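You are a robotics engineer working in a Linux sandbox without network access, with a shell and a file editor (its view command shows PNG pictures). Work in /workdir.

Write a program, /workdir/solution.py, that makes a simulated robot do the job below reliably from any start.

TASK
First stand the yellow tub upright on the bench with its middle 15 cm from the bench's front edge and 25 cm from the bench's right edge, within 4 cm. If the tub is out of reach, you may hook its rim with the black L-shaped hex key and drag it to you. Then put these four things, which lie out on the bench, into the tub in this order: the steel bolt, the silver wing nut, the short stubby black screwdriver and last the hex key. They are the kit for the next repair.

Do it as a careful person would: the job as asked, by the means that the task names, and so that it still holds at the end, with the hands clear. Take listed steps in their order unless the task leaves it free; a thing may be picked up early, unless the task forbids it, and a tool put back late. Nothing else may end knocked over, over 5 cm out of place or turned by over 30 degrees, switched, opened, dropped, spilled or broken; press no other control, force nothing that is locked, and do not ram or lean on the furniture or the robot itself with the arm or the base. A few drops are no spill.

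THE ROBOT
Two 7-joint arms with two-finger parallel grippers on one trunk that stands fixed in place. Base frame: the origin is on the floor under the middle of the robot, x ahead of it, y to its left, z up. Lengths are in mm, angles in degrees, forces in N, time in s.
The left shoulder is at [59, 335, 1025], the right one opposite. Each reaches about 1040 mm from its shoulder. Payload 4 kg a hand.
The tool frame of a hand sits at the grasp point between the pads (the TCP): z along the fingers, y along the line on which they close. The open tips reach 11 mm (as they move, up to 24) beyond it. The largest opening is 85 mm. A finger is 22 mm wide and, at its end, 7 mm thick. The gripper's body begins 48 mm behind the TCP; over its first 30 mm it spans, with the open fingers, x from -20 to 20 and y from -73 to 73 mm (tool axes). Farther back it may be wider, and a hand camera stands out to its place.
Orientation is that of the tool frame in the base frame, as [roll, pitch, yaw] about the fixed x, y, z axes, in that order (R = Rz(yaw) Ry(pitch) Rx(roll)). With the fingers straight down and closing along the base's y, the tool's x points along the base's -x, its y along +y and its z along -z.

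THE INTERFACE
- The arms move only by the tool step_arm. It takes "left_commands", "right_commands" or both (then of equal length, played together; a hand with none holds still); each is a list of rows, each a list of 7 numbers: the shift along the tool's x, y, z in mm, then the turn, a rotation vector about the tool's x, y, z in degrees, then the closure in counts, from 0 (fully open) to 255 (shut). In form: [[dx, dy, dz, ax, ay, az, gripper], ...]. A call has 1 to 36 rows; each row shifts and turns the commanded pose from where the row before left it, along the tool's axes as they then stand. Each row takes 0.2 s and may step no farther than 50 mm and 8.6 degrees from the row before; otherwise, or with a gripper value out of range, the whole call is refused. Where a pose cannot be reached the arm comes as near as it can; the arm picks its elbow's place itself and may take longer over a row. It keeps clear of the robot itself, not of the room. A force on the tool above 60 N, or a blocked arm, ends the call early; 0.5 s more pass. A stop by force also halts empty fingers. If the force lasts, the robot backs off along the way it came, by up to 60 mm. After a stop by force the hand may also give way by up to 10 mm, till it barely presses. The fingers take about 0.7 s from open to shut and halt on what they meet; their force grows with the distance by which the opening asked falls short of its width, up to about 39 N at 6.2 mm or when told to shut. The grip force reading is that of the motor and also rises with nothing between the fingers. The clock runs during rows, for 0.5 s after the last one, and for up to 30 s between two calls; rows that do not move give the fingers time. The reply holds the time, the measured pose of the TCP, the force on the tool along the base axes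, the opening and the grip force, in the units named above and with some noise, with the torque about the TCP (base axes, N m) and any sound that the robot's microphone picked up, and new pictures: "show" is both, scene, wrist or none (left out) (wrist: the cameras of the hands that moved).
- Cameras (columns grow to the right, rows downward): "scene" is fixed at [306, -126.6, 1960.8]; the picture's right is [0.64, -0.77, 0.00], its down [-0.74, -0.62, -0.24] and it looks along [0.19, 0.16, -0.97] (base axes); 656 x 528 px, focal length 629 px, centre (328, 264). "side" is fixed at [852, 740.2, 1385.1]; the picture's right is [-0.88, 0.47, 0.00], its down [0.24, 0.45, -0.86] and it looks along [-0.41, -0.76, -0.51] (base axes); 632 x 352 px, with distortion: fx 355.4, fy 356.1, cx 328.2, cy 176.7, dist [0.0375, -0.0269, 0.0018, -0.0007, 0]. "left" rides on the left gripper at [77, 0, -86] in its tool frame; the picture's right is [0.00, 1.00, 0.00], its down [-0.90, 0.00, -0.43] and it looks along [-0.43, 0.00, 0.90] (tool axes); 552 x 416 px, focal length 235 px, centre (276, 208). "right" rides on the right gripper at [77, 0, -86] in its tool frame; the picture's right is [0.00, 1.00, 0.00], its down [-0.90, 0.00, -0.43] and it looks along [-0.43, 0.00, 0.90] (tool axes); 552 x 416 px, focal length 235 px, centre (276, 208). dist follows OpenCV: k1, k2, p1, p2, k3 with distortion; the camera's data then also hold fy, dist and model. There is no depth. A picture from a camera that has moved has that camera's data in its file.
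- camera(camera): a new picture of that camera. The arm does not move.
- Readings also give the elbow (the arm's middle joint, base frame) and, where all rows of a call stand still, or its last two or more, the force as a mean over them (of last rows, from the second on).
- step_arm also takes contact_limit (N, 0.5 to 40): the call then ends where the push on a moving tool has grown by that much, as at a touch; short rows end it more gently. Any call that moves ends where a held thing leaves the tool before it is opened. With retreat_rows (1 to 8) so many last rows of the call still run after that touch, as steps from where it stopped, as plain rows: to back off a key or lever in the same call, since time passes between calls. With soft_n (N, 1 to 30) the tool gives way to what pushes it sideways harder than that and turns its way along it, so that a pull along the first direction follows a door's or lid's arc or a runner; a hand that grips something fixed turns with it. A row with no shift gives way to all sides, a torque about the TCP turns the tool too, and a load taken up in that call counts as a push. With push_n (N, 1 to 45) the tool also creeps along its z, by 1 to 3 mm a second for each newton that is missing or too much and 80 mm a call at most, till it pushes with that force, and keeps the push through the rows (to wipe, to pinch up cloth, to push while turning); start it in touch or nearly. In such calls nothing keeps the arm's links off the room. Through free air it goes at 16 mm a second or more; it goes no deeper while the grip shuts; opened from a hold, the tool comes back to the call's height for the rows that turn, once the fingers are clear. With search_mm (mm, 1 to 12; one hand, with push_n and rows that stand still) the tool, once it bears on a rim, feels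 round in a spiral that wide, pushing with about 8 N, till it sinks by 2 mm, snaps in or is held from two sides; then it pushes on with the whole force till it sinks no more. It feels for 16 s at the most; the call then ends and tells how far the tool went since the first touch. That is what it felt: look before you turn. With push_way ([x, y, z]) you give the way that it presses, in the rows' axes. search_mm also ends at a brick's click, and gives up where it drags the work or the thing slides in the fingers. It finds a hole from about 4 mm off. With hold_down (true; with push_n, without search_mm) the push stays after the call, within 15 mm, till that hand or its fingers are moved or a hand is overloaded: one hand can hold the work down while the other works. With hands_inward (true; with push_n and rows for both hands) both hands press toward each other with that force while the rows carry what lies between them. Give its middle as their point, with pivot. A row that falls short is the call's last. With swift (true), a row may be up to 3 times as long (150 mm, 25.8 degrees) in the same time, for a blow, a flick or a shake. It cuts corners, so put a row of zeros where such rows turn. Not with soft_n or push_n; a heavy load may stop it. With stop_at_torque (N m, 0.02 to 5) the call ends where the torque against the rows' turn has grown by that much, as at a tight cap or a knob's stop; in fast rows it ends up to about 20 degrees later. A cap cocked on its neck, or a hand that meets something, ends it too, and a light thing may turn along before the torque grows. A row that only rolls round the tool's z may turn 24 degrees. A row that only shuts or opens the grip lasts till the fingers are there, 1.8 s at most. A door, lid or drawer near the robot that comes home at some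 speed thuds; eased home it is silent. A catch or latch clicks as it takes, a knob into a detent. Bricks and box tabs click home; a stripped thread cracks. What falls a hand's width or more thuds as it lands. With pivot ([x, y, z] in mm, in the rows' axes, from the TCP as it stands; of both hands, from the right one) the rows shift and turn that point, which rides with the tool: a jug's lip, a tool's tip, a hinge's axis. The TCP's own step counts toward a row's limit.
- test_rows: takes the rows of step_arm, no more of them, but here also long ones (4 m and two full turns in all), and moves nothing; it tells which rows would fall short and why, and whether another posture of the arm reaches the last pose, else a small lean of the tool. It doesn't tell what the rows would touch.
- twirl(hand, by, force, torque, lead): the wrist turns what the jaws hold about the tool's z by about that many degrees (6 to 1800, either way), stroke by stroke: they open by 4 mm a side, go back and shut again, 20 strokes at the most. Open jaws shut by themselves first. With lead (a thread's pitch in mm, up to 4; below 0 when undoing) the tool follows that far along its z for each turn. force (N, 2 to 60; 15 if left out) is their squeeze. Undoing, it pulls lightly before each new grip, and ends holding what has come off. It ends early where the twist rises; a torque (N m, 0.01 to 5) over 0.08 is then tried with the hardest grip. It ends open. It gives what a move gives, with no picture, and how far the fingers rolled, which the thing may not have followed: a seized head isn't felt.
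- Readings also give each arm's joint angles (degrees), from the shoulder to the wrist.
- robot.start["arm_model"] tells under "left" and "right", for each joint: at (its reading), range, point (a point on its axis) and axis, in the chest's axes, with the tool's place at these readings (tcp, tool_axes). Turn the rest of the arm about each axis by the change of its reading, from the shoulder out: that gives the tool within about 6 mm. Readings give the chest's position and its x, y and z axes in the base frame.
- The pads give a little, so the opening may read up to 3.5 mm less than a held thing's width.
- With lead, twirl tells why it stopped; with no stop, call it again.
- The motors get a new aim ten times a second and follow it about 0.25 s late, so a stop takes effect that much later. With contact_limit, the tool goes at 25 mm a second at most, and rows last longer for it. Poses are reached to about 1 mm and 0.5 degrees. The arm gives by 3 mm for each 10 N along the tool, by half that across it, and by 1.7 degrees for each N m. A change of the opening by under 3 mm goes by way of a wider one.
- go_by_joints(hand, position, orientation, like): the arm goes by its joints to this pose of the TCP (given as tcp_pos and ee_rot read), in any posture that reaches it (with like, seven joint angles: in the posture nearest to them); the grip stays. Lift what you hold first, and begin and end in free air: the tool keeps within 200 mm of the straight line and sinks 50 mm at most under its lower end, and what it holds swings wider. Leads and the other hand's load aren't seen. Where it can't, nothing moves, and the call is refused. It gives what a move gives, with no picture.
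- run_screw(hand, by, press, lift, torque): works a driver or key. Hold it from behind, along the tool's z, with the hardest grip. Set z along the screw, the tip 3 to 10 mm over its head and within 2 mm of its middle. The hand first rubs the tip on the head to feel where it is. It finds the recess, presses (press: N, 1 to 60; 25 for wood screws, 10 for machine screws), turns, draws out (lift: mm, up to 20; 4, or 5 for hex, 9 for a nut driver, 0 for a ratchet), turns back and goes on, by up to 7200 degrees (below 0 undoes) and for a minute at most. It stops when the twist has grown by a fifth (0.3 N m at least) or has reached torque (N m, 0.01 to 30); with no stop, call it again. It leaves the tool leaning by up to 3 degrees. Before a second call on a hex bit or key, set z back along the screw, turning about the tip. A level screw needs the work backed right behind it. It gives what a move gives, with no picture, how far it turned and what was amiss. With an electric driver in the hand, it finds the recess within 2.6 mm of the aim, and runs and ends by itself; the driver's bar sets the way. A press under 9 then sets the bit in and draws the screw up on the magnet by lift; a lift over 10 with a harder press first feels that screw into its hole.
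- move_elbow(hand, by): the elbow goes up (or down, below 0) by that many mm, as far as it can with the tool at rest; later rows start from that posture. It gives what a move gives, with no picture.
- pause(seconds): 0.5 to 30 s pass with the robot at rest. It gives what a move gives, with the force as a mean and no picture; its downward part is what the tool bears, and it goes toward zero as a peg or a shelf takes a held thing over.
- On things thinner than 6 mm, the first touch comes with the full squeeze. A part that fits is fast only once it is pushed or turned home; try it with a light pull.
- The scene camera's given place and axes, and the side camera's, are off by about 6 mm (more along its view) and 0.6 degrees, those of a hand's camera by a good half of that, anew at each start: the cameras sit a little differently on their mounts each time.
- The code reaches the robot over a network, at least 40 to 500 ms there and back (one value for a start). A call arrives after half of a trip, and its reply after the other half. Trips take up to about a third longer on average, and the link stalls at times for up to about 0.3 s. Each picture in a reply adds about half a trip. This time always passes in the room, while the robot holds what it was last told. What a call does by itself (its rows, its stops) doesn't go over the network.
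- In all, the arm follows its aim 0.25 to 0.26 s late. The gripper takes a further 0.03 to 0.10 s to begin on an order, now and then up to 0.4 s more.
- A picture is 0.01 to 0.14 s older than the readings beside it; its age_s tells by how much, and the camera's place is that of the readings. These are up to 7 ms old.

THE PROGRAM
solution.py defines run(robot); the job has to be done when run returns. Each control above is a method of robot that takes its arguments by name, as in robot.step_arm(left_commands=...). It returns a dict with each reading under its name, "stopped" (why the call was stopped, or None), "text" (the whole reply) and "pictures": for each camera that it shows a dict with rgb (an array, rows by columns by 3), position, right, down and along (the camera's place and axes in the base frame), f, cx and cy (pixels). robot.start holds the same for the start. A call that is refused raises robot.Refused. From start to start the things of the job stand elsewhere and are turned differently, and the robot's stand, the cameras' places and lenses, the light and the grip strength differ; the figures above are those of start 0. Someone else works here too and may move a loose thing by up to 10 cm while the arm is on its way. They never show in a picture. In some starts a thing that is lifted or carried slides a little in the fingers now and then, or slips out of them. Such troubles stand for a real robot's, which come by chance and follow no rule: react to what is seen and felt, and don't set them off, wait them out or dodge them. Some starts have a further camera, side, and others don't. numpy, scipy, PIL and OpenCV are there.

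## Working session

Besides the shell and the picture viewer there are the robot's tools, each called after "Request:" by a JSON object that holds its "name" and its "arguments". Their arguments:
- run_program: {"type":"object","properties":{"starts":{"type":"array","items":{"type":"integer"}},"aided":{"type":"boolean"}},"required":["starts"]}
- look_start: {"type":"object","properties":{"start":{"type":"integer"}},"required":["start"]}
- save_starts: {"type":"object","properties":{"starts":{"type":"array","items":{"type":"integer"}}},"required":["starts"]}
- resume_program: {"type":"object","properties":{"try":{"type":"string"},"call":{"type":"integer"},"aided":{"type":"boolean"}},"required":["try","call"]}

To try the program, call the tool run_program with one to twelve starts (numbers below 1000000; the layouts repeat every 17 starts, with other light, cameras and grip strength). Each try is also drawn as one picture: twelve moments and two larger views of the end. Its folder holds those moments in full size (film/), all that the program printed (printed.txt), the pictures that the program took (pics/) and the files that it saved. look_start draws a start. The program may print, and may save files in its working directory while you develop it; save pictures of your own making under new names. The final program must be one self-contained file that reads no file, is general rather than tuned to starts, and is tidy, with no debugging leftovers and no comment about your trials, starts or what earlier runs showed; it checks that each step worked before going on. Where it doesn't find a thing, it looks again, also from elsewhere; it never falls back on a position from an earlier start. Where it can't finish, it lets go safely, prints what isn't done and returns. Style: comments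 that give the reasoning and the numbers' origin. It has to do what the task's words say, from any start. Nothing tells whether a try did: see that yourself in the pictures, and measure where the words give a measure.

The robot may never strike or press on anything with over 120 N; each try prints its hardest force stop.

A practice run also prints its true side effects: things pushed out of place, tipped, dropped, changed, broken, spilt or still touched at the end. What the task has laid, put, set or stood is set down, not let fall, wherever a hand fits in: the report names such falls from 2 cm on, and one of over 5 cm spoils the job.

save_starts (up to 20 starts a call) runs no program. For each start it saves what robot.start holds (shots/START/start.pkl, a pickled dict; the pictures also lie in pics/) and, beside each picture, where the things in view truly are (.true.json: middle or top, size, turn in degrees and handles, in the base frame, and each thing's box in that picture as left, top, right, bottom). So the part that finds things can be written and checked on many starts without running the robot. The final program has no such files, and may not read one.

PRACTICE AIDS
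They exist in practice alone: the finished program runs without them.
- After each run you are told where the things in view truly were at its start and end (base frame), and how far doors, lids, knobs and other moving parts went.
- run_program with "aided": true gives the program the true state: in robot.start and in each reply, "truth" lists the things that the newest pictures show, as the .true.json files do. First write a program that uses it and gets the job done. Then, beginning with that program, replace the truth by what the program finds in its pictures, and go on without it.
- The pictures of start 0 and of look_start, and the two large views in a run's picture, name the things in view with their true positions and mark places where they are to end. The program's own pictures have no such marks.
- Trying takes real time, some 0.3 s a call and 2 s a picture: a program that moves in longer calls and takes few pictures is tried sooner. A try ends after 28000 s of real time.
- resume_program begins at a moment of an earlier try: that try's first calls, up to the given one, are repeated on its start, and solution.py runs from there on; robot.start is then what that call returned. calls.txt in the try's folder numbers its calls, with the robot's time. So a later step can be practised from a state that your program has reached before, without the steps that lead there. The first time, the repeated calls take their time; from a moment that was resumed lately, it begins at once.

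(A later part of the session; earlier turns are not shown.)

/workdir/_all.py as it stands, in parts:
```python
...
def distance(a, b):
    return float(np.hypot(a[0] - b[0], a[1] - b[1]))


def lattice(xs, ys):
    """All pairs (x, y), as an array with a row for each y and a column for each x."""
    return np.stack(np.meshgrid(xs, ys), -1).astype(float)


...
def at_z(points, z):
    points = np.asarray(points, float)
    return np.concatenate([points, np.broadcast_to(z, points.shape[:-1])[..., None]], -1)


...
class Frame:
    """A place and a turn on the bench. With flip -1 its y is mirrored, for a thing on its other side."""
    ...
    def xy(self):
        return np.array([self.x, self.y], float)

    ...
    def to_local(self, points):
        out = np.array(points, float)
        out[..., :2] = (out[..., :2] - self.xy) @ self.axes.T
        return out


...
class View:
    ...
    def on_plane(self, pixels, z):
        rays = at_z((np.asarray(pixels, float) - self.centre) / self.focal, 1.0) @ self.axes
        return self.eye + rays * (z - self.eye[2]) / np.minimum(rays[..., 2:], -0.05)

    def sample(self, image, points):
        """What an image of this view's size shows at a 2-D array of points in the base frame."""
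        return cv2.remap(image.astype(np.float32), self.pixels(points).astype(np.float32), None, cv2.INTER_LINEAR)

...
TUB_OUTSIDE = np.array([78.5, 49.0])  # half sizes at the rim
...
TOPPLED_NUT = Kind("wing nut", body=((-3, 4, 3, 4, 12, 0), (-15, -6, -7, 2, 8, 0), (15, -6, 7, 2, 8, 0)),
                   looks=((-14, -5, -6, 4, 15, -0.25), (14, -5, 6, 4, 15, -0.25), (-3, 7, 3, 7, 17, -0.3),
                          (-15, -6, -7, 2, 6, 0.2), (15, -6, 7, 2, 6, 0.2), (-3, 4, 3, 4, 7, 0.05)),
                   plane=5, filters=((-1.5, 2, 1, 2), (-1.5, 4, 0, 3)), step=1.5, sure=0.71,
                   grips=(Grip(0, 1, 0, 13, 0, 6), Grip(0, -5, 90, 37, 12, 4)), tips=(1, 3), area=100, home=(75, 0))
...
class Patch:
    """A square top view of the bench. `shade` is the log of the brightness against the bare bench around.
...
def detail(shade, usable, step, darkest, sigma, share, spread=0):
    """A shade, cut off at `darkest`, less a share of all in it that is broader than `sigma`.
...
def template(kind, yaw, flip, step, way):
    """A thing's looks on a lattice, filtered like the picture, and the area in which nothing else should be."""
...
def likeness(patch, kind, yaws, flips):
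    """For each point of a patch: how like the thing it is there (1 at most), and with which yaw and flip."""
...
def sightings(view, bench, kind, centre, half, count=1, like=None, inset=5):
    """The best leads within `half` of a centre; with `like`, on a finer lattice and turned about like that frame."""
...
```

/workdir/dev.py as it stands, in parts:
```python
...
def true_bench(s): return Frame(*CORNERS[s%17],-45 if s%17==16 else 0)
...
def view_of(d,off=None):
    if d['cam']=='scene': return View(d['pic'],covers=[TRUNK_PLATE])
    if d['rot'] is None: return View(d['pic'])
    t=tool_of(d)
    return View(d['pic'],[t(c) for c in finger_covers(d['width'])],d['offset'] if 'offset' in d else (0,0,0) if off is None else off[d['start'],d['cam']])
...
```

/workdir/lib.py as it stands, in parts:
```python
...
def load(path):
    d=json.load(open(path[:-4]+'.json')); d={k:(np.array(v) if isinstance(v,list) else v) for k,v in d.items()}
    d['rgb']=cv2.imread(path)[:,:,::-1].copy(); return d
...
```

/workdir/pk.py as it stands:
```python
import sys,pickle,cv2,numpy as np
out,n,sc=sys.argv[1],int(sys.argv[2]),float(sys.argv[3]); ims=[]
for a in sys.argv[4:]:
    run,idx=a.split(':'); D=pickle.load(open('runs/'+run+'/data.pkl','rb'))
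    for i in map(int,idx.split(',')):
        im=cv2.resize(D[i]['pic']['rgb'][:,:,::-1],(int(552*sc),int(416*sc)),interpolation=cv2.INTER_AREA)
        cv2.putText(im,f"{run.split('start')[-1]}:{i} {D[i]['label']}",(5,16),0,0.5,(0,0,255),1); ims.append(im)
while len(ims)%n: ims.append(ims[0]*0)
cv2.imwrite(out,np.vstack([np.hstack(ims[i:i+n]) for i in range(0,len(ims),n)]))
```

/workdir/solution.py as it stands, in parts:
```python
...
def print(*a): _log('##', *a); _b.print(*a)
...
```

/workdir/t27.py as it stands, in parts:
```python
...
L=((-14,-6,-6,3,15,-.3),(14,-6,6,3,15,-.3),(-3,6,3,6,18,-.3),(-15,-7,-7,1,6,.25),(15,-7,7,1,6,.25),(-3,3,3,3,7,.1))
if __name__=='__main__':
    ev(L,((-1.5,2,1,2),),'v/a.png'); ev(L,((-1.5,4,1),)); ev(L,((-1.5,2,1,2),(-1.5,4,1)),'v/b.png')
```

View /workdir/v/a.png

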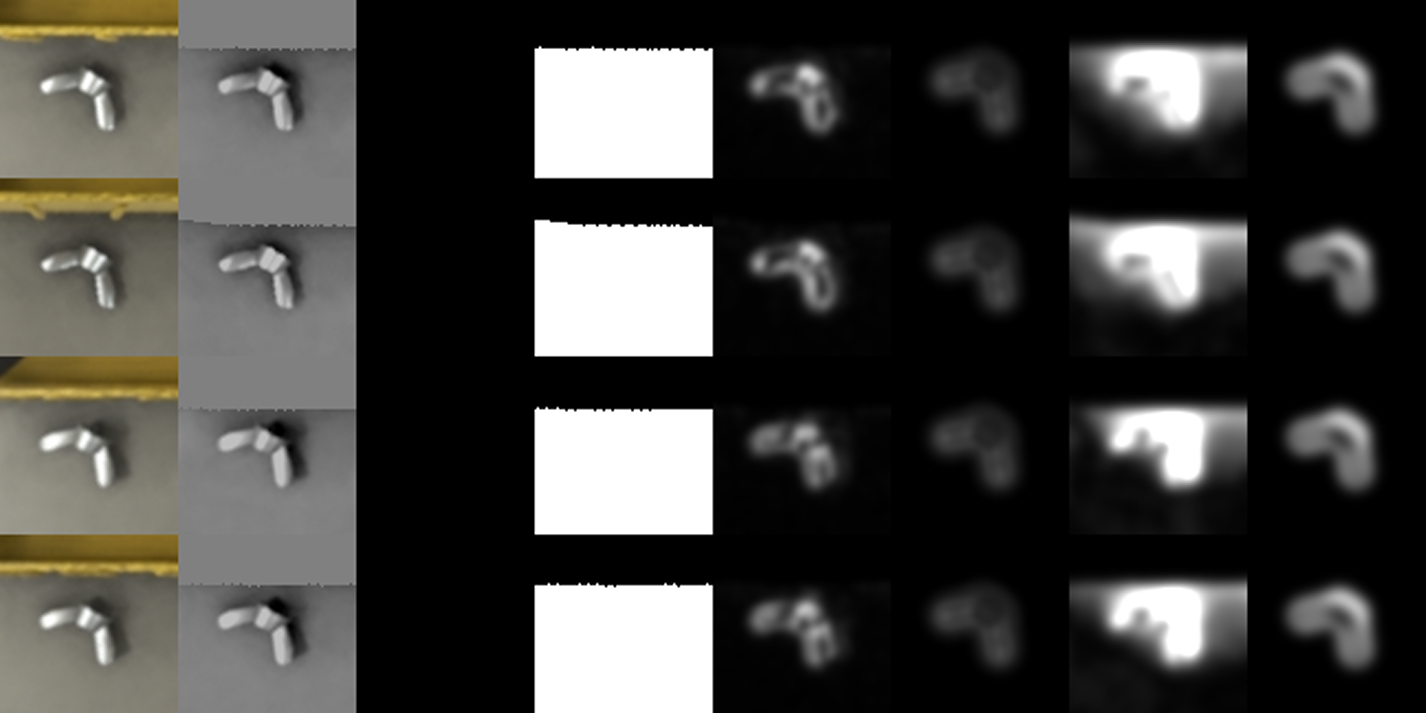

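```bash
cd /workdir; cat > mkn2.py <<'E'
from dev import *
cv2.setNumThreads(1)
K=TOPPLED_NUT; C=[]
def crop(v,b,xy,**k):
    p=Patch(v,b,xy,75,5,1)
    rgb=v.sample(v.rgb,at_z(lattice(xy[0]+np.arange(-40,40),xy[1]+np.arange(-40,40)),805)).clip(0,255).astype(np.uint8)
    s=slice(25,-25); C.append(dict(k,rgb=rgb,h=v.eye[2]-800,l=b.to_local(xy),p=dict(step=1,usable=p.usable[s,s].copy(),may_be_middle=p.may_be_middle[s,s].copy(),shade=p.shade[s,s].copy(),tint=p.tint[s,s].astype(np.float32))))
runs=sorted(glob.glob('runs/01[4-9]_*')+glob.glob('runs/02*'))+['runs/013_start10','runs/011_start6','runs/011_start16','runs/011_start15','runs/011_start9']
part=int(sys.argv[1])
for r in runs[part::2]:
    s=int(r.split('start')[1]); b=true_bench(s); seen=[]; got=[]
    try: D=pickle.load(open(r+'/data.pkl','rb'))
    except Exception: continue
    for i,d in enumerate(D):
        if d['cam']=='scene' or 'offset' not in d or d['width']<80: continue
        if 'wing' not in d['label'] and 'wing' not in D[min(i+1,len(D)-1)]['label']: continue
        v=view_of(d); t=d['truth'].get('wing nut'); c=v.on_plane([276,150],800)[:2]; tub=d['truth'].get('parts tub')
        intub=t and tub and (np.abs(Frame(*tub['centre'][:2],tub['yaw']-90).to_local(t['centre'][:2]))<TUB_OUTSIDE).all()
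        if t and t['tilt']>20 and 800<t['centre'][2]<812 and distance(c,t['centre'])<170 and not intub:
            if not any(distance(c,o)<8 for o in got): crop(v,b,np.array(t['centre'][:2]),true=True,start=s,run=r,i=i,yaw=t['yaw'],tilt=t['tilt'],off=distance(c,t['centre'])); got.append(c)
        if not any(distance(c,o)<60 for o in seen):
            for L in sightings(v,b,K,c,140,3):
                m=L.frame
                if L.likeness>0.42 and b.to_local(m.xy)[0]<560 and all(distance(m.xy,d['truth'][n]['centre'])>40 for n in ('wing nut',) if n in d['truth']): crop(v,b,m.xy,true=False,start=s,run=r,i=i,sc=L.likeness,off=distance(c,m.xy),bolt=distance(m.xy,d['truth']['bolt']['centre'])<40 if 'bolt' in d['truth'] else False)
            seen.append(c)
pickle.dump(C,open(f'candn{part}.pkl','wb')); print(len(C),sum(c['true'] for c in C))
E
(python3 mkn2.py 0 & python3 mkn2.py 1; wait)
```

```text
198 23
264 18
```

```bash
cd /workdir; sed -n '/DROP screwdriver gap 4/,$p' runs/021_start69/log.txt | grep -v -E "sight|pic " | cut -c1-170 | head -50;  python3 pk.py v/a.png 2 1.3 021_start69:49,50,51,52
```

```text
 486.5 ## Looking again, because forced slip.
 486.5 look_into_tub 
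 490.0   fit_tub  => [F(464,-27,170) 1.39] 
 490.0   look_into_tub  => 1.39 F(464,-27,-10) area 772 ERR 0.6 -0 at [154 274]
 490.0 fetch screwdriver
 490.0 examine screwdriver [470 -85]
 493.2   examine  => [0.50 F(482,-89,16)] ERR screwdriver [20.9 -6.5] -10 tilt 100
 493.2 examine screwdriver [451 -134]
 505.9   examine  => [0.49 F(482,-89,15)] ERR screwdriver [21.0 -6.8] -11 tilt 100
 505.9 examine screwdriver [370 -187]
 524.1   examine  => [0.47 F(483,-95,6)] ERR screwdriver [19.7 -12.5] -20 tilt 100
 524.1 examine screwdriver [427 -200]
 543.7   examine  => [0.47 F(483,-91,12)] ERR screwdriver [20.8 -8.7] -14 tilt 100
 543.7 examine screwdriver [437 -257]
 550.8   examine  => [0.27 F(452,-136,-86)] ERR screwdriver [-27.0 -36] -112 tilt 100
 550.8 examine screwdriver [415 338]
 562.7   examine  => [0.39 F(391,346,108)] ERR screwdriver [130 424] 82 tilt 100
 562.7 examine screwdriver [632 145]
 570.7   examine  => [0.34 F(612,200,-78)] ERR screwdriver [265 195] -104 tilt 100
 570.7 examine screwdriver [616 196]
 577.7   examine  => [0.35 F(612,201,-78)] ERR screwdriver [265 197] -104 tilt 100
 654.8 note_leads screwdriver [15]
 654.8       leads screwdriver [[0.55 F(480,-92,12)] [0.42 F(429,-91,162)] [0.39 F(421,327,132)] [0.38 F(581,-11,66)] [0.35 F(638,109,108)]]
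 654.8   note_leads  => None 
 654.8 examine screwdriver [480 -92]
 690.8   examine  => [0.48 F(483,-93,6)] ERR screwdriver [20.0 -11.4] -20 tilt 100
 690.8 examine screwdriver [429 -91]
 702.5   examine  => [0.49 F(482,-90,12)] ERR screwdriver [21.1 -8.0] -14 tilt 100
 702.5 examine screwdriver [421 327]
 710.7   examine  => [0.39 F(392,345,108)] ERR screwdriver [130 422] 82 tilt 100
 710.7 examine screwdriver [581 -11.5]
 718.7   examine  => [0.37 F(460,-110,174)] ERR screwdriver [-7.9 -16.1] 148 tilt 100
 718.7 examine screwdriver [638 109]
 726.1   examine  => [0.35 F(613,199,-78)] ERR screwdriver [265 194] -104 tilt 100
 726.1   plan_fetch screwdriver F(482,-89,16) => None 
 726.1 move_tub 
 726.1 examine screwdriver [482 -89]
 733.3   examine  => [0.51 F(484,-92,9)] ERR screwdriver [21.3 -10.1] -17 tilt 100
 733.3 fetch screwdriver
 733.3 examine screwdriver [482 -89]
 739.5   examine  => [0.50 F(482,-89,14)] ERR screwdriver [21.3 -6.7] -12 tilt 100
 753.4       GO_BY_JOINTS left [-47, 30, 0, 80, 0, 70, 0] -> [-60, 12, -15, 92, 3, 75, -2] [319, 619, 1050]
 820.7 note_leads screwdriver [15]
 820.7       leads screwdriver [[0.54 F(480,-92,12)] [0.44 F(431,-107,-156)] [0.39 F(421,327,132)] [0.37 F(581,-10,66)] [0.36 F(609,200,-78)]]
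 820.7   note_leads  => None 
 820.7 examine screwdriver [480 -92]
 856.8   examine  => [0.50 F(483,-90,12)] ERR screwdriver [21.3 -8.7] -14 tilt 100
 856.8 examine screwdriver [431 -107]
 867.6   examine  => [0.49 F(483,-93,6)] ERR screwdriver [20.2 -10.9] -20 tilt 100
 867.6 examine screwdriver [421 327]
```

View /workdir/v/a.png

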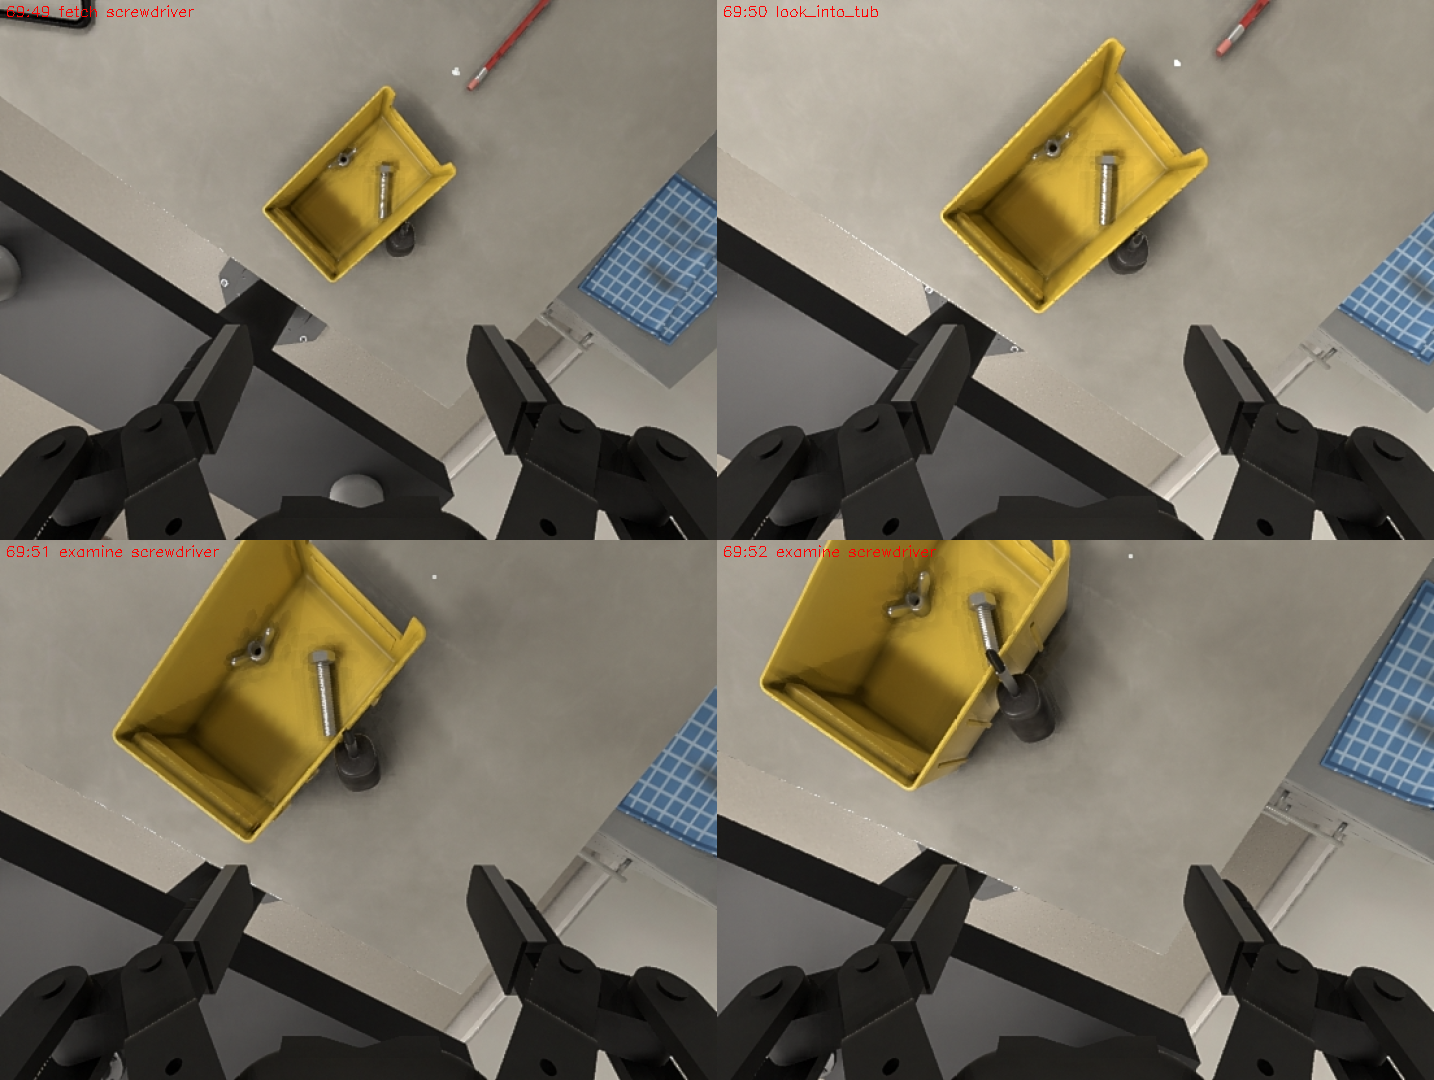

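```bash
cd /workdir; sed -n '/DROP wing nut gap 1 /,/DROP wing nut gap 14/p' runs/021_start66/log.txt | grep -v -E "sight|pic [0-9]+ (l|r|s)" | cut -c1-170 | grep -v -E "^ *[0-9.]+ examine" | head -70;  python3 pk.py v/a.png 2 1.3 021_start66:23,24,25,88
```

```text
 221.5 ## DROP wing nut gap 1 -> [-77 11.7] 880.0 tilt 0 [870.0, 889.0] pic 23
 225.4 ## Looking again, because forced slip.
 225.4 look_into_tub 
 229.2   fit_tub  => [F(528,-100,80) 1.51] 
 229.2   look_into_tub  => 1.51 F(528,-100,-100) area 551 ERR 0.5 0 at [169 249]
 229.2 fetch wing nut
 232.3   examine  => [0.72t F(562,-16,-4)] ERR wing nut [-10.8 -6.8] -16 tilt 0
 232.3   plan_fetch wing nut F(562,-16,-4) => None 
 232.3 move_tub 
 241.0   examine  => [0.65t F(557,-19,-3)] ERR wing nut [-4.9 -5.5] -15 tilt 0
 256.6   examine  => [0.76 F(471,-294,-62)] ERR screwdriver [2.1 -0.54] 0 tilt 0
 256.6   plan_tub [383] F(528,-100,-100) [36] => Plan(18.0 right P(481,-92,864.0|80,0,0) open 36 w 3 -> P(525,-74,864.0|-20,0,0)) 
 273.4   lower right P(481,-92,864.0|80,0,0) => 0.80 P(481,-87,864.8|81,-0,-0) w 36.9 F [-0.2, 0.2, -0.3]
 273.4   tub_is_seen_at F(528,-100,-100) => True n 465 [0.55 1.36 1.97]
 275.1   grip right Load(3) => None P(481,-88,865.9|80,-0,-1) w 3.1 F [1.6, -0.5, 3.8]
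 275.1   carrying_way right P(525,-74,864.0|-20,0,0) F(359,-349,0) => [15] WAY bend 13 lifts 12x15
 276.6       TRUTH parts tub [527, -101, 841] -10.0 tilt 3 [803.0, 878.0]
 276.6       TRUTH bolt [537, -106, 814] 161.0 tilt 175 [803.0, 826.0]
 276.6       TRUTH wing nut [554, -26, 884] -168.0 tilt 3 [874.0, 895.0]
 280.4       TRUTH parts tub [504, -118, 844] -109.0 tilt 3 [806.0, 882.0]
 280.4       TRUTH bolt [498, -127, 818] 62.0 tilt 175 [806.0, 829.0]
 280.4       TRUTH wing nut [575, -157, 888] 93.0 tilt 3 [877.0, 898.0]
 281.5   carry right [15] => None P(525,-75,876.5|-20,-0,-0) w 2.8 F [0.7, 0.2, -1.0]
 281.5 set_down right P(525,-74,839.0|-20,0,0)
 282.8       TRUTH parts tub [505, -118, 837] -110.0 tilt 2 [800.0, 873.0]
 282.8       TRUTH bolt [499, -127, 810] 61.0 tilt 174 [799.0, 822.0]
 282.8       TRUTH wing nut [575, -156, 881] 93.0 tilt 2 [871.0, 891.0]
 282.8       REPLY ['touch']
 282.8   lower right P(525,-74,836.0|-20,0,0) => 32 P(526,-75,868.2|-20,-0,-0) w 2.8 F [-0.3, 0.3, 0.2]
 283.8       REPLY ['touch']
 283.8   lower right P(525,-74,836.0|-20,0,0) => 32 P(526,-75,867.9|-20,-0,-0) w 2.8 F [-0.6, 0.0, -1.3]
 287.1   set_down  => None P(524,-77,935.3|-20,-0,-0) w 14.0 F [-0.1, 0.0, 0.0]
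 287.1   move_tub  => None 
 287.1   fetch  => None 
 287.1 look_into_tub 
 292.4   fit_tub  => [F(506,-118,160) 1.60] 
 292.4   look_into_tub  => 1.60 F(506,-118,160) area 498 ERR 0.6 -0 at [147 231]
 292.4 fetch wing nut
 303.0   examine  => [0.59t F(590,-77,80)] ERR wing nut [78 -18.2] -14 tilt 0
 312.7   examine  => [0.40t F(645,273,21)] ERR wing nut [424 -92] -72 tilt 0
 331.2   examine  => [0.67t F(585,-175,136)] ERR wing nut [-20.5 -8.4] 44 tilt 0
 349.7   examine  => [0.63t F(892,-241,-106)] ERR wing nut [-102 -312] -20 tilt 0
 374.7   examine  => [0.67t F(1132,-330,-132)] ERR wing nut [-203 -547] -45 tilt 0
 385.0   examine  => [0.55t F(590,-75,76)] ERR wing nut [79 -18.7] -16 tilt 0
 453.8 note_leads wing nut [15]
 453.8       leads wing nut [[0.68t F(588,-70,-156)] [0.68t F(668,215,-48)] [0.49 F(704,538,0)] [0.58t F(574,-177,-108)] [0.43 F(491,-331,0)]]
 453.8   note_leads  => None 
 489.2   examine  => [0.58t F(589,-76,76)] ERR wing nut [79 -17.1] -16 tilt 0
 506.7   examine  => [0.49t F(792,192,141)] ERR wing nut [336 -234] 48 tilt 0
 517.0   examine  => [0.34 F(758,541,24)] ERR wing nut [685 -218] -69 tilt 0
 528.6   examine  => [0.67t F(584,-174,136)] ERR wing nut [-19.5 -7.0] 44 tilt 0
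 561.4   examine  => [0.43t F(607,-290,-140)] ERR wing nut [-136 -23.9] -52 tilt 0
 561.4   plan_fetch wing nut F(585,-175,136) => None 
 561.4 move_tub 
 570.4   examine  => [0.66t F(573,-175,-111)] ERR wing nut [-19.9 4.1] -24 tilt 0
 579.8   examine  => [0.76 F(471,-293,-62)] ERR screwdriver [1.17 -0.07] 0 tilt 0
 579.8   plan_tub [337] F(506,-118,160) [36] => Plan(14.2 right P(489,-163,864.0|-20,0,0) open 36 w 3 -> P(530,-120,864.0|50,0,0)) 
 594.7   lower right P(489,-163,864.0|-20,0,0) => 0.40 P(488,-161,864.4|-20,0,0) w 36.2 F [-0.4, 0.7, 0.0]
 594.7   tub_is_seen_at F(506,-118,160) => True n 494 [0.56 0.92 1.18]
 596.4       TRUTH wing nut [577, -154, 880] 93.0 tilt 1 [870.0, 890.0]
 596.4   grip right Load(3) => None P(488,-161,865.7|-20,0,1) w 3.3 F [-0.4, 0.1, 1.6]
 596.4   carrying_way right P(530,-120,864.0|50,0,0) F(359,-349,0) => [11] WAY bend 0 lifts 12x11
 597.9       TRUTH parts tub [506, -118, 842] -110.0 tilt 3 [805.0, 880.0]
 597.9       TRUTH bolt [498, -130, 817] 61.0 tilt 169 [803.0, 831.0]
 597.9       TRUTH wing nut [577, -154, 887] 93.0 tilt 3 [877.0, 898.0]
 600.8       TRUTH parts tub [496, -90, 846] -40.0 tilt 2 [808.0, 883.0]
 600.8       TRUTH bolt [504, -100, 820] 131.0 tilt 170 [806.0, 834.0]
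 600.8       TRUTH wing nut [554, -35, 891] 162.0 tilt 2 [880.0, 901.0]
 602.0       TRUTH wing nut [554, -33, 889] 163.0 tilt 3 [879.0, 900.0]
 602.0   carry right [11] => None P(531,-120,876.5|50,-0,-0) w 2.9 F [0.2, -0.9, -2.0]
```

View /workdir/v/a.png

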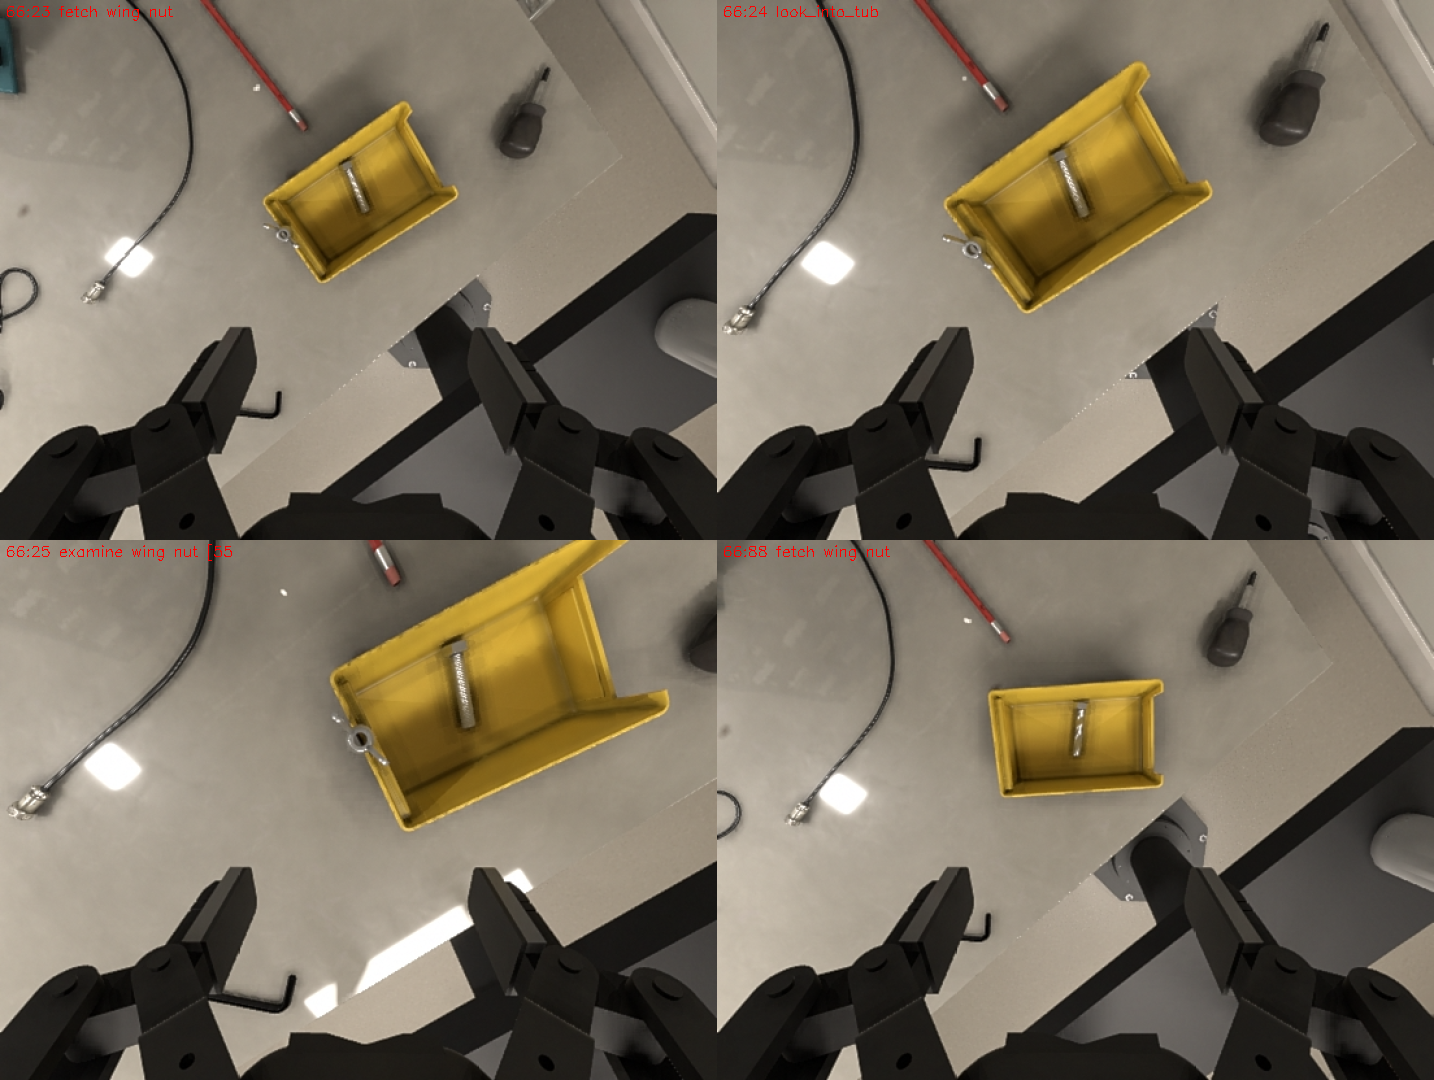

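```bash
cd /workdir; sed -n '/DROP wing nut gap 4/,$p' runs/021_start68/log.txt | grep -v -E "sight|pic [0-9]+ (l|r|s)" | grep -v -E "^ *[0-9.]+ examine" | cut -c1-150 | tail -42
cat > t34.py <<'E'
from dev import *
C=pickle.load(open('candn0.pkl','rb'))+pickle.load(open('candn1.pkl','rb'))
import types
for c in C:
    p=types.SimpleNamespace(**c['p']); s,t=likeness(p,TOPPLED_NUT,range(0,360,6),(1,)); n=len(s)//2; c['sc']=s[n-7:n+8,n-7:n+8].max()
T=sorted([c for c in C if c['true']],key=lambda c:c['sc']); F=sorted([c for c in C if not c['true']],key=lambda c:-c['sc'])[:39]
ims=[]
for c in T+F:
    im=cv2.resize(c['rgb'][:,:,::-1],None,fx=1.75,fy=1.75,interpolation=cv2.INTER_CUBIC); cv2.putText(im,f"{c['sc']:.2f} h{c['h']:.0f} o{c['off']:.0f}",(2,12),0,0.42,(0,255,0) if c['true'] else (0,0,255),1); cv2.putText(im,f"{c['start']} {c['l'][0]:.0f},{c['l'][1]:.0f}",(2,134),0,0.42,(255,0,0),1); ims.append(im)
cv2.imwrite('v/a.png',np.vstack([np.hstack(ims[i:i+10]) for i in range(0,80,10)]))
E
python3 t34.py
```

```text
 729.3   plan_fetch wing nut F(911,-283,-46) => None 
 729.3 move_tub 
 737.6   examine  => [0.79 F(342,-204,132)] ERR screwdriver [3.0 -0.26] -1 tilt 0
 744.3   examine  => [0.95 F(476,140,-4)] ERR hex key [-1.36 -0.40] -0 tilt 0
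 744.3   plan_tub [344] F(463,-50,-180) [18] => Plan(3.1 right P(463,-98,864.0|0,0,0) open 36 w 3 -> P(461,-98,864.0|0,0,0)) 
 762.5   lower right P(463,-98,864.0|0,0,0) => 0.00 P(466,-95,864.0|0,-0,0) w 35.8 F [0.5, -0.7, 0.1]
 762.5   tub_is_seen_at F(463,-50,-180) => True n 582 [0.20 0.59 1.60]
 764.4       TRUTH parts tub [463, -47, 836] -90.0 tilt 1 [800.0, 872.0]
 764.4   grip right Load(3) => None P(466,-95,865.5|0,0,1) w 2.8 F [-0.9, 1.4, 2.8]
 764.4   carrying_way right P(461,-98,864.0|0,0,0) F(311,-300,0) => [P(466,-95,906.0|0,0,1) P(461,-98,906.0|0,0,0) P(461,-98,906.0|0,0,0)] WAY bend 0 
 766.5       TRUTH parts tub [462, -48, 873] -90.0 tilt 2 [835.0, 910.0]
 766.5       TRUTH bolt [408, -63, 849] -118.0 tilt 61 [836.0, 863.0]
 768.0       TRUTH parts tub [458, -50, 875] -90.0 tilt 2 [838.0, 912.0]
 768.0       TRUTH bolt [403, -65, 852] -118.0 tilt 61 [839.0, 865.0]
 768.0   carry right [P(466,-95,906.0|0,0,1) P(461,-98,906.0|0,0,0) P(461,-98,906.0|0,0,0)] => None P(460,-97,906.3|0,0,0) w 2.8 F [-0.2, 0.2, -2.2]
 768.0 set_down right P(461,-98,839.0|0,0,0)
 770.5       TRUTH parts tub [456, -50, 837] -90.0 tilt 2 [800.0, 874.0]
 770.5       TRUTH bolt [402, -64, 814] -118.0 tilt 61 [800.0, 827.0]
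 770.5       REPLY ['touch']
 770.5   lower right P(461,-98,836.0|0,0,0) => 32 P(459,-97,867.8|0,0,0) w 2.8 F [0.5, 0.2, -1.3]
 771.6       REPLY ['touch']
 771.6   lower right P(461,-98,836.0|0,0,0) => 32 P(460,-96,867.6|0,-0,0) w 2.8 F [-0.9, -1.2, 0.1]
 773.1       TRUTH bolt [402, -63, 811] -118.0 tilt 60 [797.0, 826.0]
 775.1   set_down  => None P(460,-98,934.5|0,-0,-0) w 14.1 F [0.3, 0.9, 0.9]
 775.1   move_tub  => None 
 775.1   fetch  => None 
 775.1 look_into_tub 
 779.1   fit_tub  => [F(458,-50,-180) 1.51] 
 779.1   look_into_tub  => 1.51 F(458,-50,-180) area 535 ERR 1.4 0 at [148 250]
 779.1 fetch wing nut
 796.2   examine  => [0.62t F(980,-155,177)] ERR wing nut [353 -443] -36 tilt 90
 821.1       GO_BY_JOINTS right [41, 30, 0, 80, 0, 70, 0] -> [0, 0, -40, 110, 0, 57, 0] [327, -97, 1029]
 872.4 note_leads wing nut [15]
 872.4       leads wing nut [[0.82t F(446,28,-138)] [0.74t F(616,264,-84)] [0.54 F(320,-179,0)] [0.51 F(653,589,0)] [0.64t F(541,-5,-180)]]
 872.4   note_leads  => None 
 923.1   examine  => [0.64t F(563,-0,-130)] ERR wing nut [88 -86] 16 tilt 90
 940.1   examine  => [0.48t F(743,243,141)] ERR wing nut [372 20.3] -72 tilt 90
 968.0   examine  => [0.59t F(574,1,-132)] ERR wing nut [98 -91] 15 tilt 90
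 993.6   examine  => [0.60t F(630,638,62)] ERR wing nut [492 413] 28 tilt 90
1019.5   examine  => [0.65t F(444,23,-146)] ERR wing nut [1.05 -1.38] 2 tilt 90
1019.5 ## Not done, because the wing nut is nowhere to be seen: packing the wing nut, packing the screwdriver, packing the hex key.
1029.9 real 2018.5438277721405 cpu 586.574115784
```

View /workdir/v/a.png

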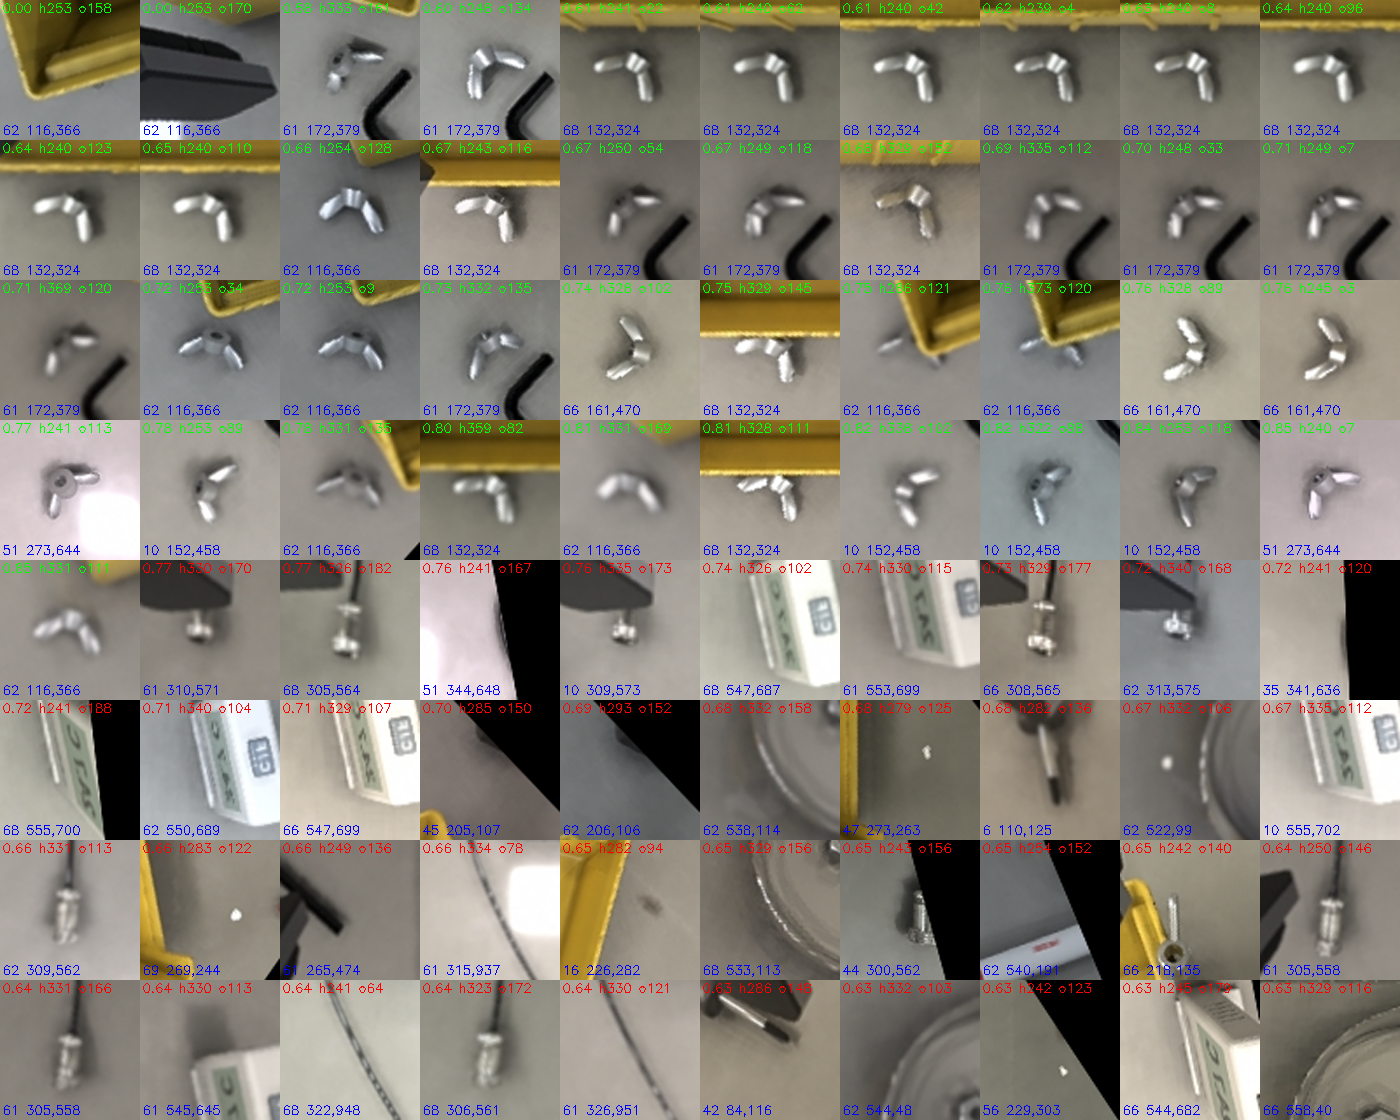

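```bash
cd /workdir; cat > t35.py <<'E'
from dev import *
import types
cv2.setNumThreads(1)
C=pickle.load(open('candn0.pkl','rb'))+pickle.load(open('candn1.pkl','rb'))
C=[c for c in C if c['p']['may_be_middle'][43:58,43:58].mean()>0.3 or not c['true']]
for c in C:
    p=c['p']; c['P']=types.SimpleNamespace(step=1.5,**{k:(cv2.resize(p[k].astype(np.float32),(67,67),interpolation=cv2.INTER_LINEAR)) for k in ('usable','shade','tint','may_be_middle')})
def scores(K,C):
    ts=[[template(K,y,1,1.5,w) for y in range(0,360,6)] for w in K.filters]; template.cache_clear()
    n=len(ts[0][0][0]); TS=[np.array([t[0].ravel() for t in a],np.float32).T for a in ts]; N=np.array([t[1].ravel() for t in ts[0]]).T
    o=33-n//2-4; out=[]
    def win(a): return np.lib.stride_tricks.sliding_window_view(np.pad(a,4)[o+4:o+4+n+8,o+4:o+4+n+8],(n,n)).reshape(81,-1)
    for c in C:
        p=c['P']; sc=(p.may_be_middle[29:38,29:38].ravel()>0.5)[:,None]*1.0; U=win(p.usable)
        for w,T in zip(K.filters,TS):
            d=detail(p.shade,p.usable,1.5,*w).astype(np.float32)
            m=2*(win(d)@T)/(win(d**2+4*p.tint**2)@N+0.7*U@(T**2)+0.3*(T**2).sum(0))
            sc=sc*np.maximum(m,0)**(1/len(TS))
        out.append(sc.max())
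    return np.array(out)
def report(name,K):
    s=scores(K,C); t=np.array([c['true'] for c in C]); h=np.array([c['h']<270 for c in C])
    print(name,'close T',np.sort(s[t&h]).round(2),'F',np.sort(s[~t&h])[::-1][:8].round(2),'\n    far T',np.sort(s[t&~h])[:8].round(2),'F',np.sort(s[~t&~h])[::-1][:8].round(2)); return s
def mk(b=0.4,d=-0.25,hub=0.15,filters=((-1.5,4,1),),w=6,tip=(15,-6),root=(7,2)):
    return replace(TOPPLED_NUT,looks=((-14,-5,-6,4,15,d),(14,-5,6,4,15,d),(-3,7,3,7,17,d*1.2),(-tip[0],tip[1],-root[0],root[1],w,b),(*tip,*root,w,b),(-3,4,3,4,7,hub)),filters=filters)
if __name__=='__main__':
    report('now',TOPPLED_NUT)
    report('signed',mk())
    report('signed .3',mk(0.3,-.15,0.1))
    report('signed cut',mk(0.4,-.15,0.15,((-0.4,4,1),)))
    report('signed cut6',mk(0.4,-.15,0.15,((-0.4,6,1),)))
    report('both',mk(0.35,-.2,0.1,((-0.4,4,1),(-0.6,2,1,2))))
    report('unsigned',mk(0.35,-.2,0.1,((-0.6,2,1,2),(-0.6,10,1,2))))
E
time python3 t35.py
```

```text
now close T [0.54 0.54 0.54 0.55 0.56 0.56 0.57 0.57 0.58 0.58 0.59 0.59 0.6  0.61
 0.62 0.65 0.65 0.68 0.71 0.71 0.78 0.79] F [0.76 0.71 0.69 0.69 0.68 0.67 0.67 0.67] 
    far T [0.5  0.62 0.64 0.64 0.67 0.68 0.69 0.7 ] F [0.74 0.72 0.72 0.71 0.71 0.71 0.71 0.7 ]
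signed close T [0.35 0.36 0.41 0.44 0.47 0.49 0.5  0.51 0.54 0.55 0.56 0.56 0.56 0.57
 0.59 0.59 0.6  0.6  0.62 0.62 0.63 0.63] F [0.38 0.38 0.36 0.36 0.36 0.35 0.34 0.34] 
    far T [0.27 0.4  0.41 0.44 0.46 0.47 0.48 0.5 ] F [0.48 0.45 0.43 0.42 0.41 0.38 0.38 0.38]
signed .3 close T [0.27 0.29 0.32 0.34 0.38 0.39 0.41 0.42 0.42 0.42 0.43 0.44 0.44 0.45
 0.45 0.45 0.47 0.48 0.48 0.48 0.5  0.53] F [0.39 0.38 0.38 0.37 0.36 0.34 0.32 0.31] 
    far T [0.2  0.31 0.37 0.38 0.38 0.38 0.44 0.46] F [0.44 0.42 0.4  0.4  0.39 0.39 0.38 0.36]
signed cut close T [0.36 0.47 0.47 0.5  0.52 0.53 0.55 0.57 0.57 0.59 0.59 0.59 0.61 0.63
 0.64 0.64 0.64 0.65 0.65 0.65 0.66 0.66] F [0.46 0.45 0.42 0.42 0.4  0.39 0.38 0.36] 
    far T [0.41 0.44 0.48 0.49 0.55 0.58 0.58 0.61] F [0.54 0.46 0.46 0.46 0.45 0.45 0.44 0.43]
signed cut6 close T [0.33 0.46 0.48 0.52 0.52 0.53 0.53 0.58 0.58 0.59 0.59 0.62 0.64 0.64
 0.65 0.65 0.66 0.66 0.67 0.68 0.69 0.69] F [0.5  0.49 0.47 0.45 0.45 0.4  0.39 0.37] 
    far T [0.39 0.4  0.48 0.48 0.55 0.58 0.6  0.63] F [0.52 0.5  0.5  0.49 0.48 0.47 0.46 0.45]
both close T [0.54 0.56 0.58 0.59 0.59 0.6  0.61 0.63 0.63 0.63 0.64 0.66 0.66 0.67
 0.68 0.68 0.68 0.68 0.68 0.69 0.72 0.73] F [0.59 0.57 0.56 0.54 0.52 0.51 0.49 0.48] 
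    far T [0.54 0.57 0.58 0.64 0.65 0.66 0.67 0.68] F [0.61 0.61 0.58 0.57 0.56 0.55 0.55 0.54]
unsigned close T [0.61 0.66 0.66 0.67 0.67 0.67 0.68 0.7  0.71 0.71 0.71 0.71 0.71 0.72
 0.72 0.73 0.79 0.79 0.81 0.84 0.85 0.85] F [0.87 0.85 0.83 0.78 0.77 0.76 0.74 0.74] 
    far T [0.69 0.71 0.75 0.75 0.75 0.76 0.77 0.77] F [0.83 0.82 0.79 0.77 0.76 0.76 0.75 0.74]
real	0m24.630s
user	0m42.589s
sys	0m0.564s
```

```bash
cd /workdir; cat > t36.py <<'E'
from t35 import *
import t35
base=[scores(k,C) for k in (TOPPLED_NUT,mk(),mk(0.4,-.15,0.15,((-0.4,6,1),)))]
t=np.array([c['true'] for c in C]); keep=t.copy()
for s in base: keep[np.argsort(-np.where(t,0,s))[:45]]=True
S=[c for c,k in zip(C,keep) if k]; t=t[keep]; print(len(S),t.sum())
close=np.array([c['h']<270 and c['off']<125 for c in S])
names='b d dh hub w tx ty rx ry fw cut sig share two cut2 sig2 spread'.split()
x0=np.array([.45,-.25,-.3,.2,6,15,-6,7,2,15,-.5,4,1,0,-.6,2,2.]); sd=np.array([.06,.06,.06,.08,.6,.8,.8,.8,.8,1.5,.15,.7,.15,0,.2,.4,.4])
def K(x):
    b,d,dh,hub,w,tx,ty,rx,ry,fw,cut,sig,share,two,cut2,sig2,spread=map(float,x)
    f=((cut,max(sig,1.5),min(share,1)),)+(((cut2,max(sig2,1),1,max(spread,.5)),) if two else ())
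    return replace(TOPPLED_NUT,looks=((-tx+1,ty+1,-rx+1,ry+2,fw,d),(tx-1,ty+1,rx-1,ry+2,fw,d),(-3,7,3,7,17,dh),(-tx,ty,-rx,ry,w,b),(tx,ty,rx,ry,w,b),(-3,4,3,4,7,hub)),filters=f)
def obj(x):
    try: s=scores(K(x),S)
    except Exception as e: return -9
    T=np.sort(s[t&close]); F=np.sort(s[~t])[::-1]
    return (T[:4].mean()*.6+np.sort(s[t])[:10].mean()*.4-F[:8].mean())/np.sqrt(T.mean())
x=x0.copy(); x[13]=int(sys.argv[1]); best=obj(x); rng=np.random.default_rng(0); t0=time.time()
while time.time()-t0<420:
    y=x+sd*rng.normal(size=len(x))*(rng.random(len(x))<.3); o=obj(y)
    if o>best: x,best=y,o
print(best,dict(zip(names,x.round(2).tolist()))); report('opt',K(x))
E
export OMP_NUM_THREADS=1 OPENBLAS_NUM_THREADS=1; (python3 t36.py 0 > a0.txt & python3 t36.py 1 > a1.txt; wait); cat a0.txt a1.txt
```

```text
120 38
0.16434728517002128 {'b': 0.8, 'd': -0.54, 'dh': -0.61, 'hub': 0.09, 'w': 4.38, 'tx': 15.16, 'ty': -5.29, 'rx': 9.32, 'ry': -0.06, 'fw': 14.29, 'cut': -0.36, 'sig': 3.39, 'share': 1.01, 'two': 0.0, 'cut2': -0.62, 'sig2': 1.12, 'spread': 1.42}
opt close T [0.44 0.48 0.51 0.54 0.54 0.54 0.54 0.57 0.58 0.59 0.61 0.61 0.62 0.62
 0.63 0.64 0.64 0.65 0.68 0.69 0.7  0.71] F [0.39 0.36 0.34 0.33 0.32 0.32 0.32 0.31] 
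    far T [0.28 0.43 0.51 0.52 0.54 0.55 0.58 0.59] F [0.38 0.36 0.36 0.36 0.36 0.35 0.35 0.35]
120 38
0.1535285587090048 {'b': 0.67, 'd': -0.66, 'dh': -0.52, 'hub': -0.1, 'w': 3.84, 'tx': 16.85, 'ty': -6.62, 'rx': 8.21, 'ry': 2.03, 'fw': 12.62, 'cut': -1.1, 'sig': 2.83, 'share': 1.47, 'two': 1.0, 'cut2': -0.49, 'sig2': 1.55, 'spread': 1.91}
opt close T [0.57 0.62 0.63 0.63 0.64 0.65 0.66 0.66 0.66 0.66 0.68 0.69 0.69 0.69
 0.7  0.7  0.7  0.71 0.71 0.72 0.72 0.73] F [0.49 0.49 0.48 0.47 0.47 0.46 0.46 0.45] 
    far T [0.39 0.56 0.59 0.6  0.61 0.62 0.62 0.63] F [0.5  0.49 0.48 0.47 0.47 0.46 0.46 0.45]
```

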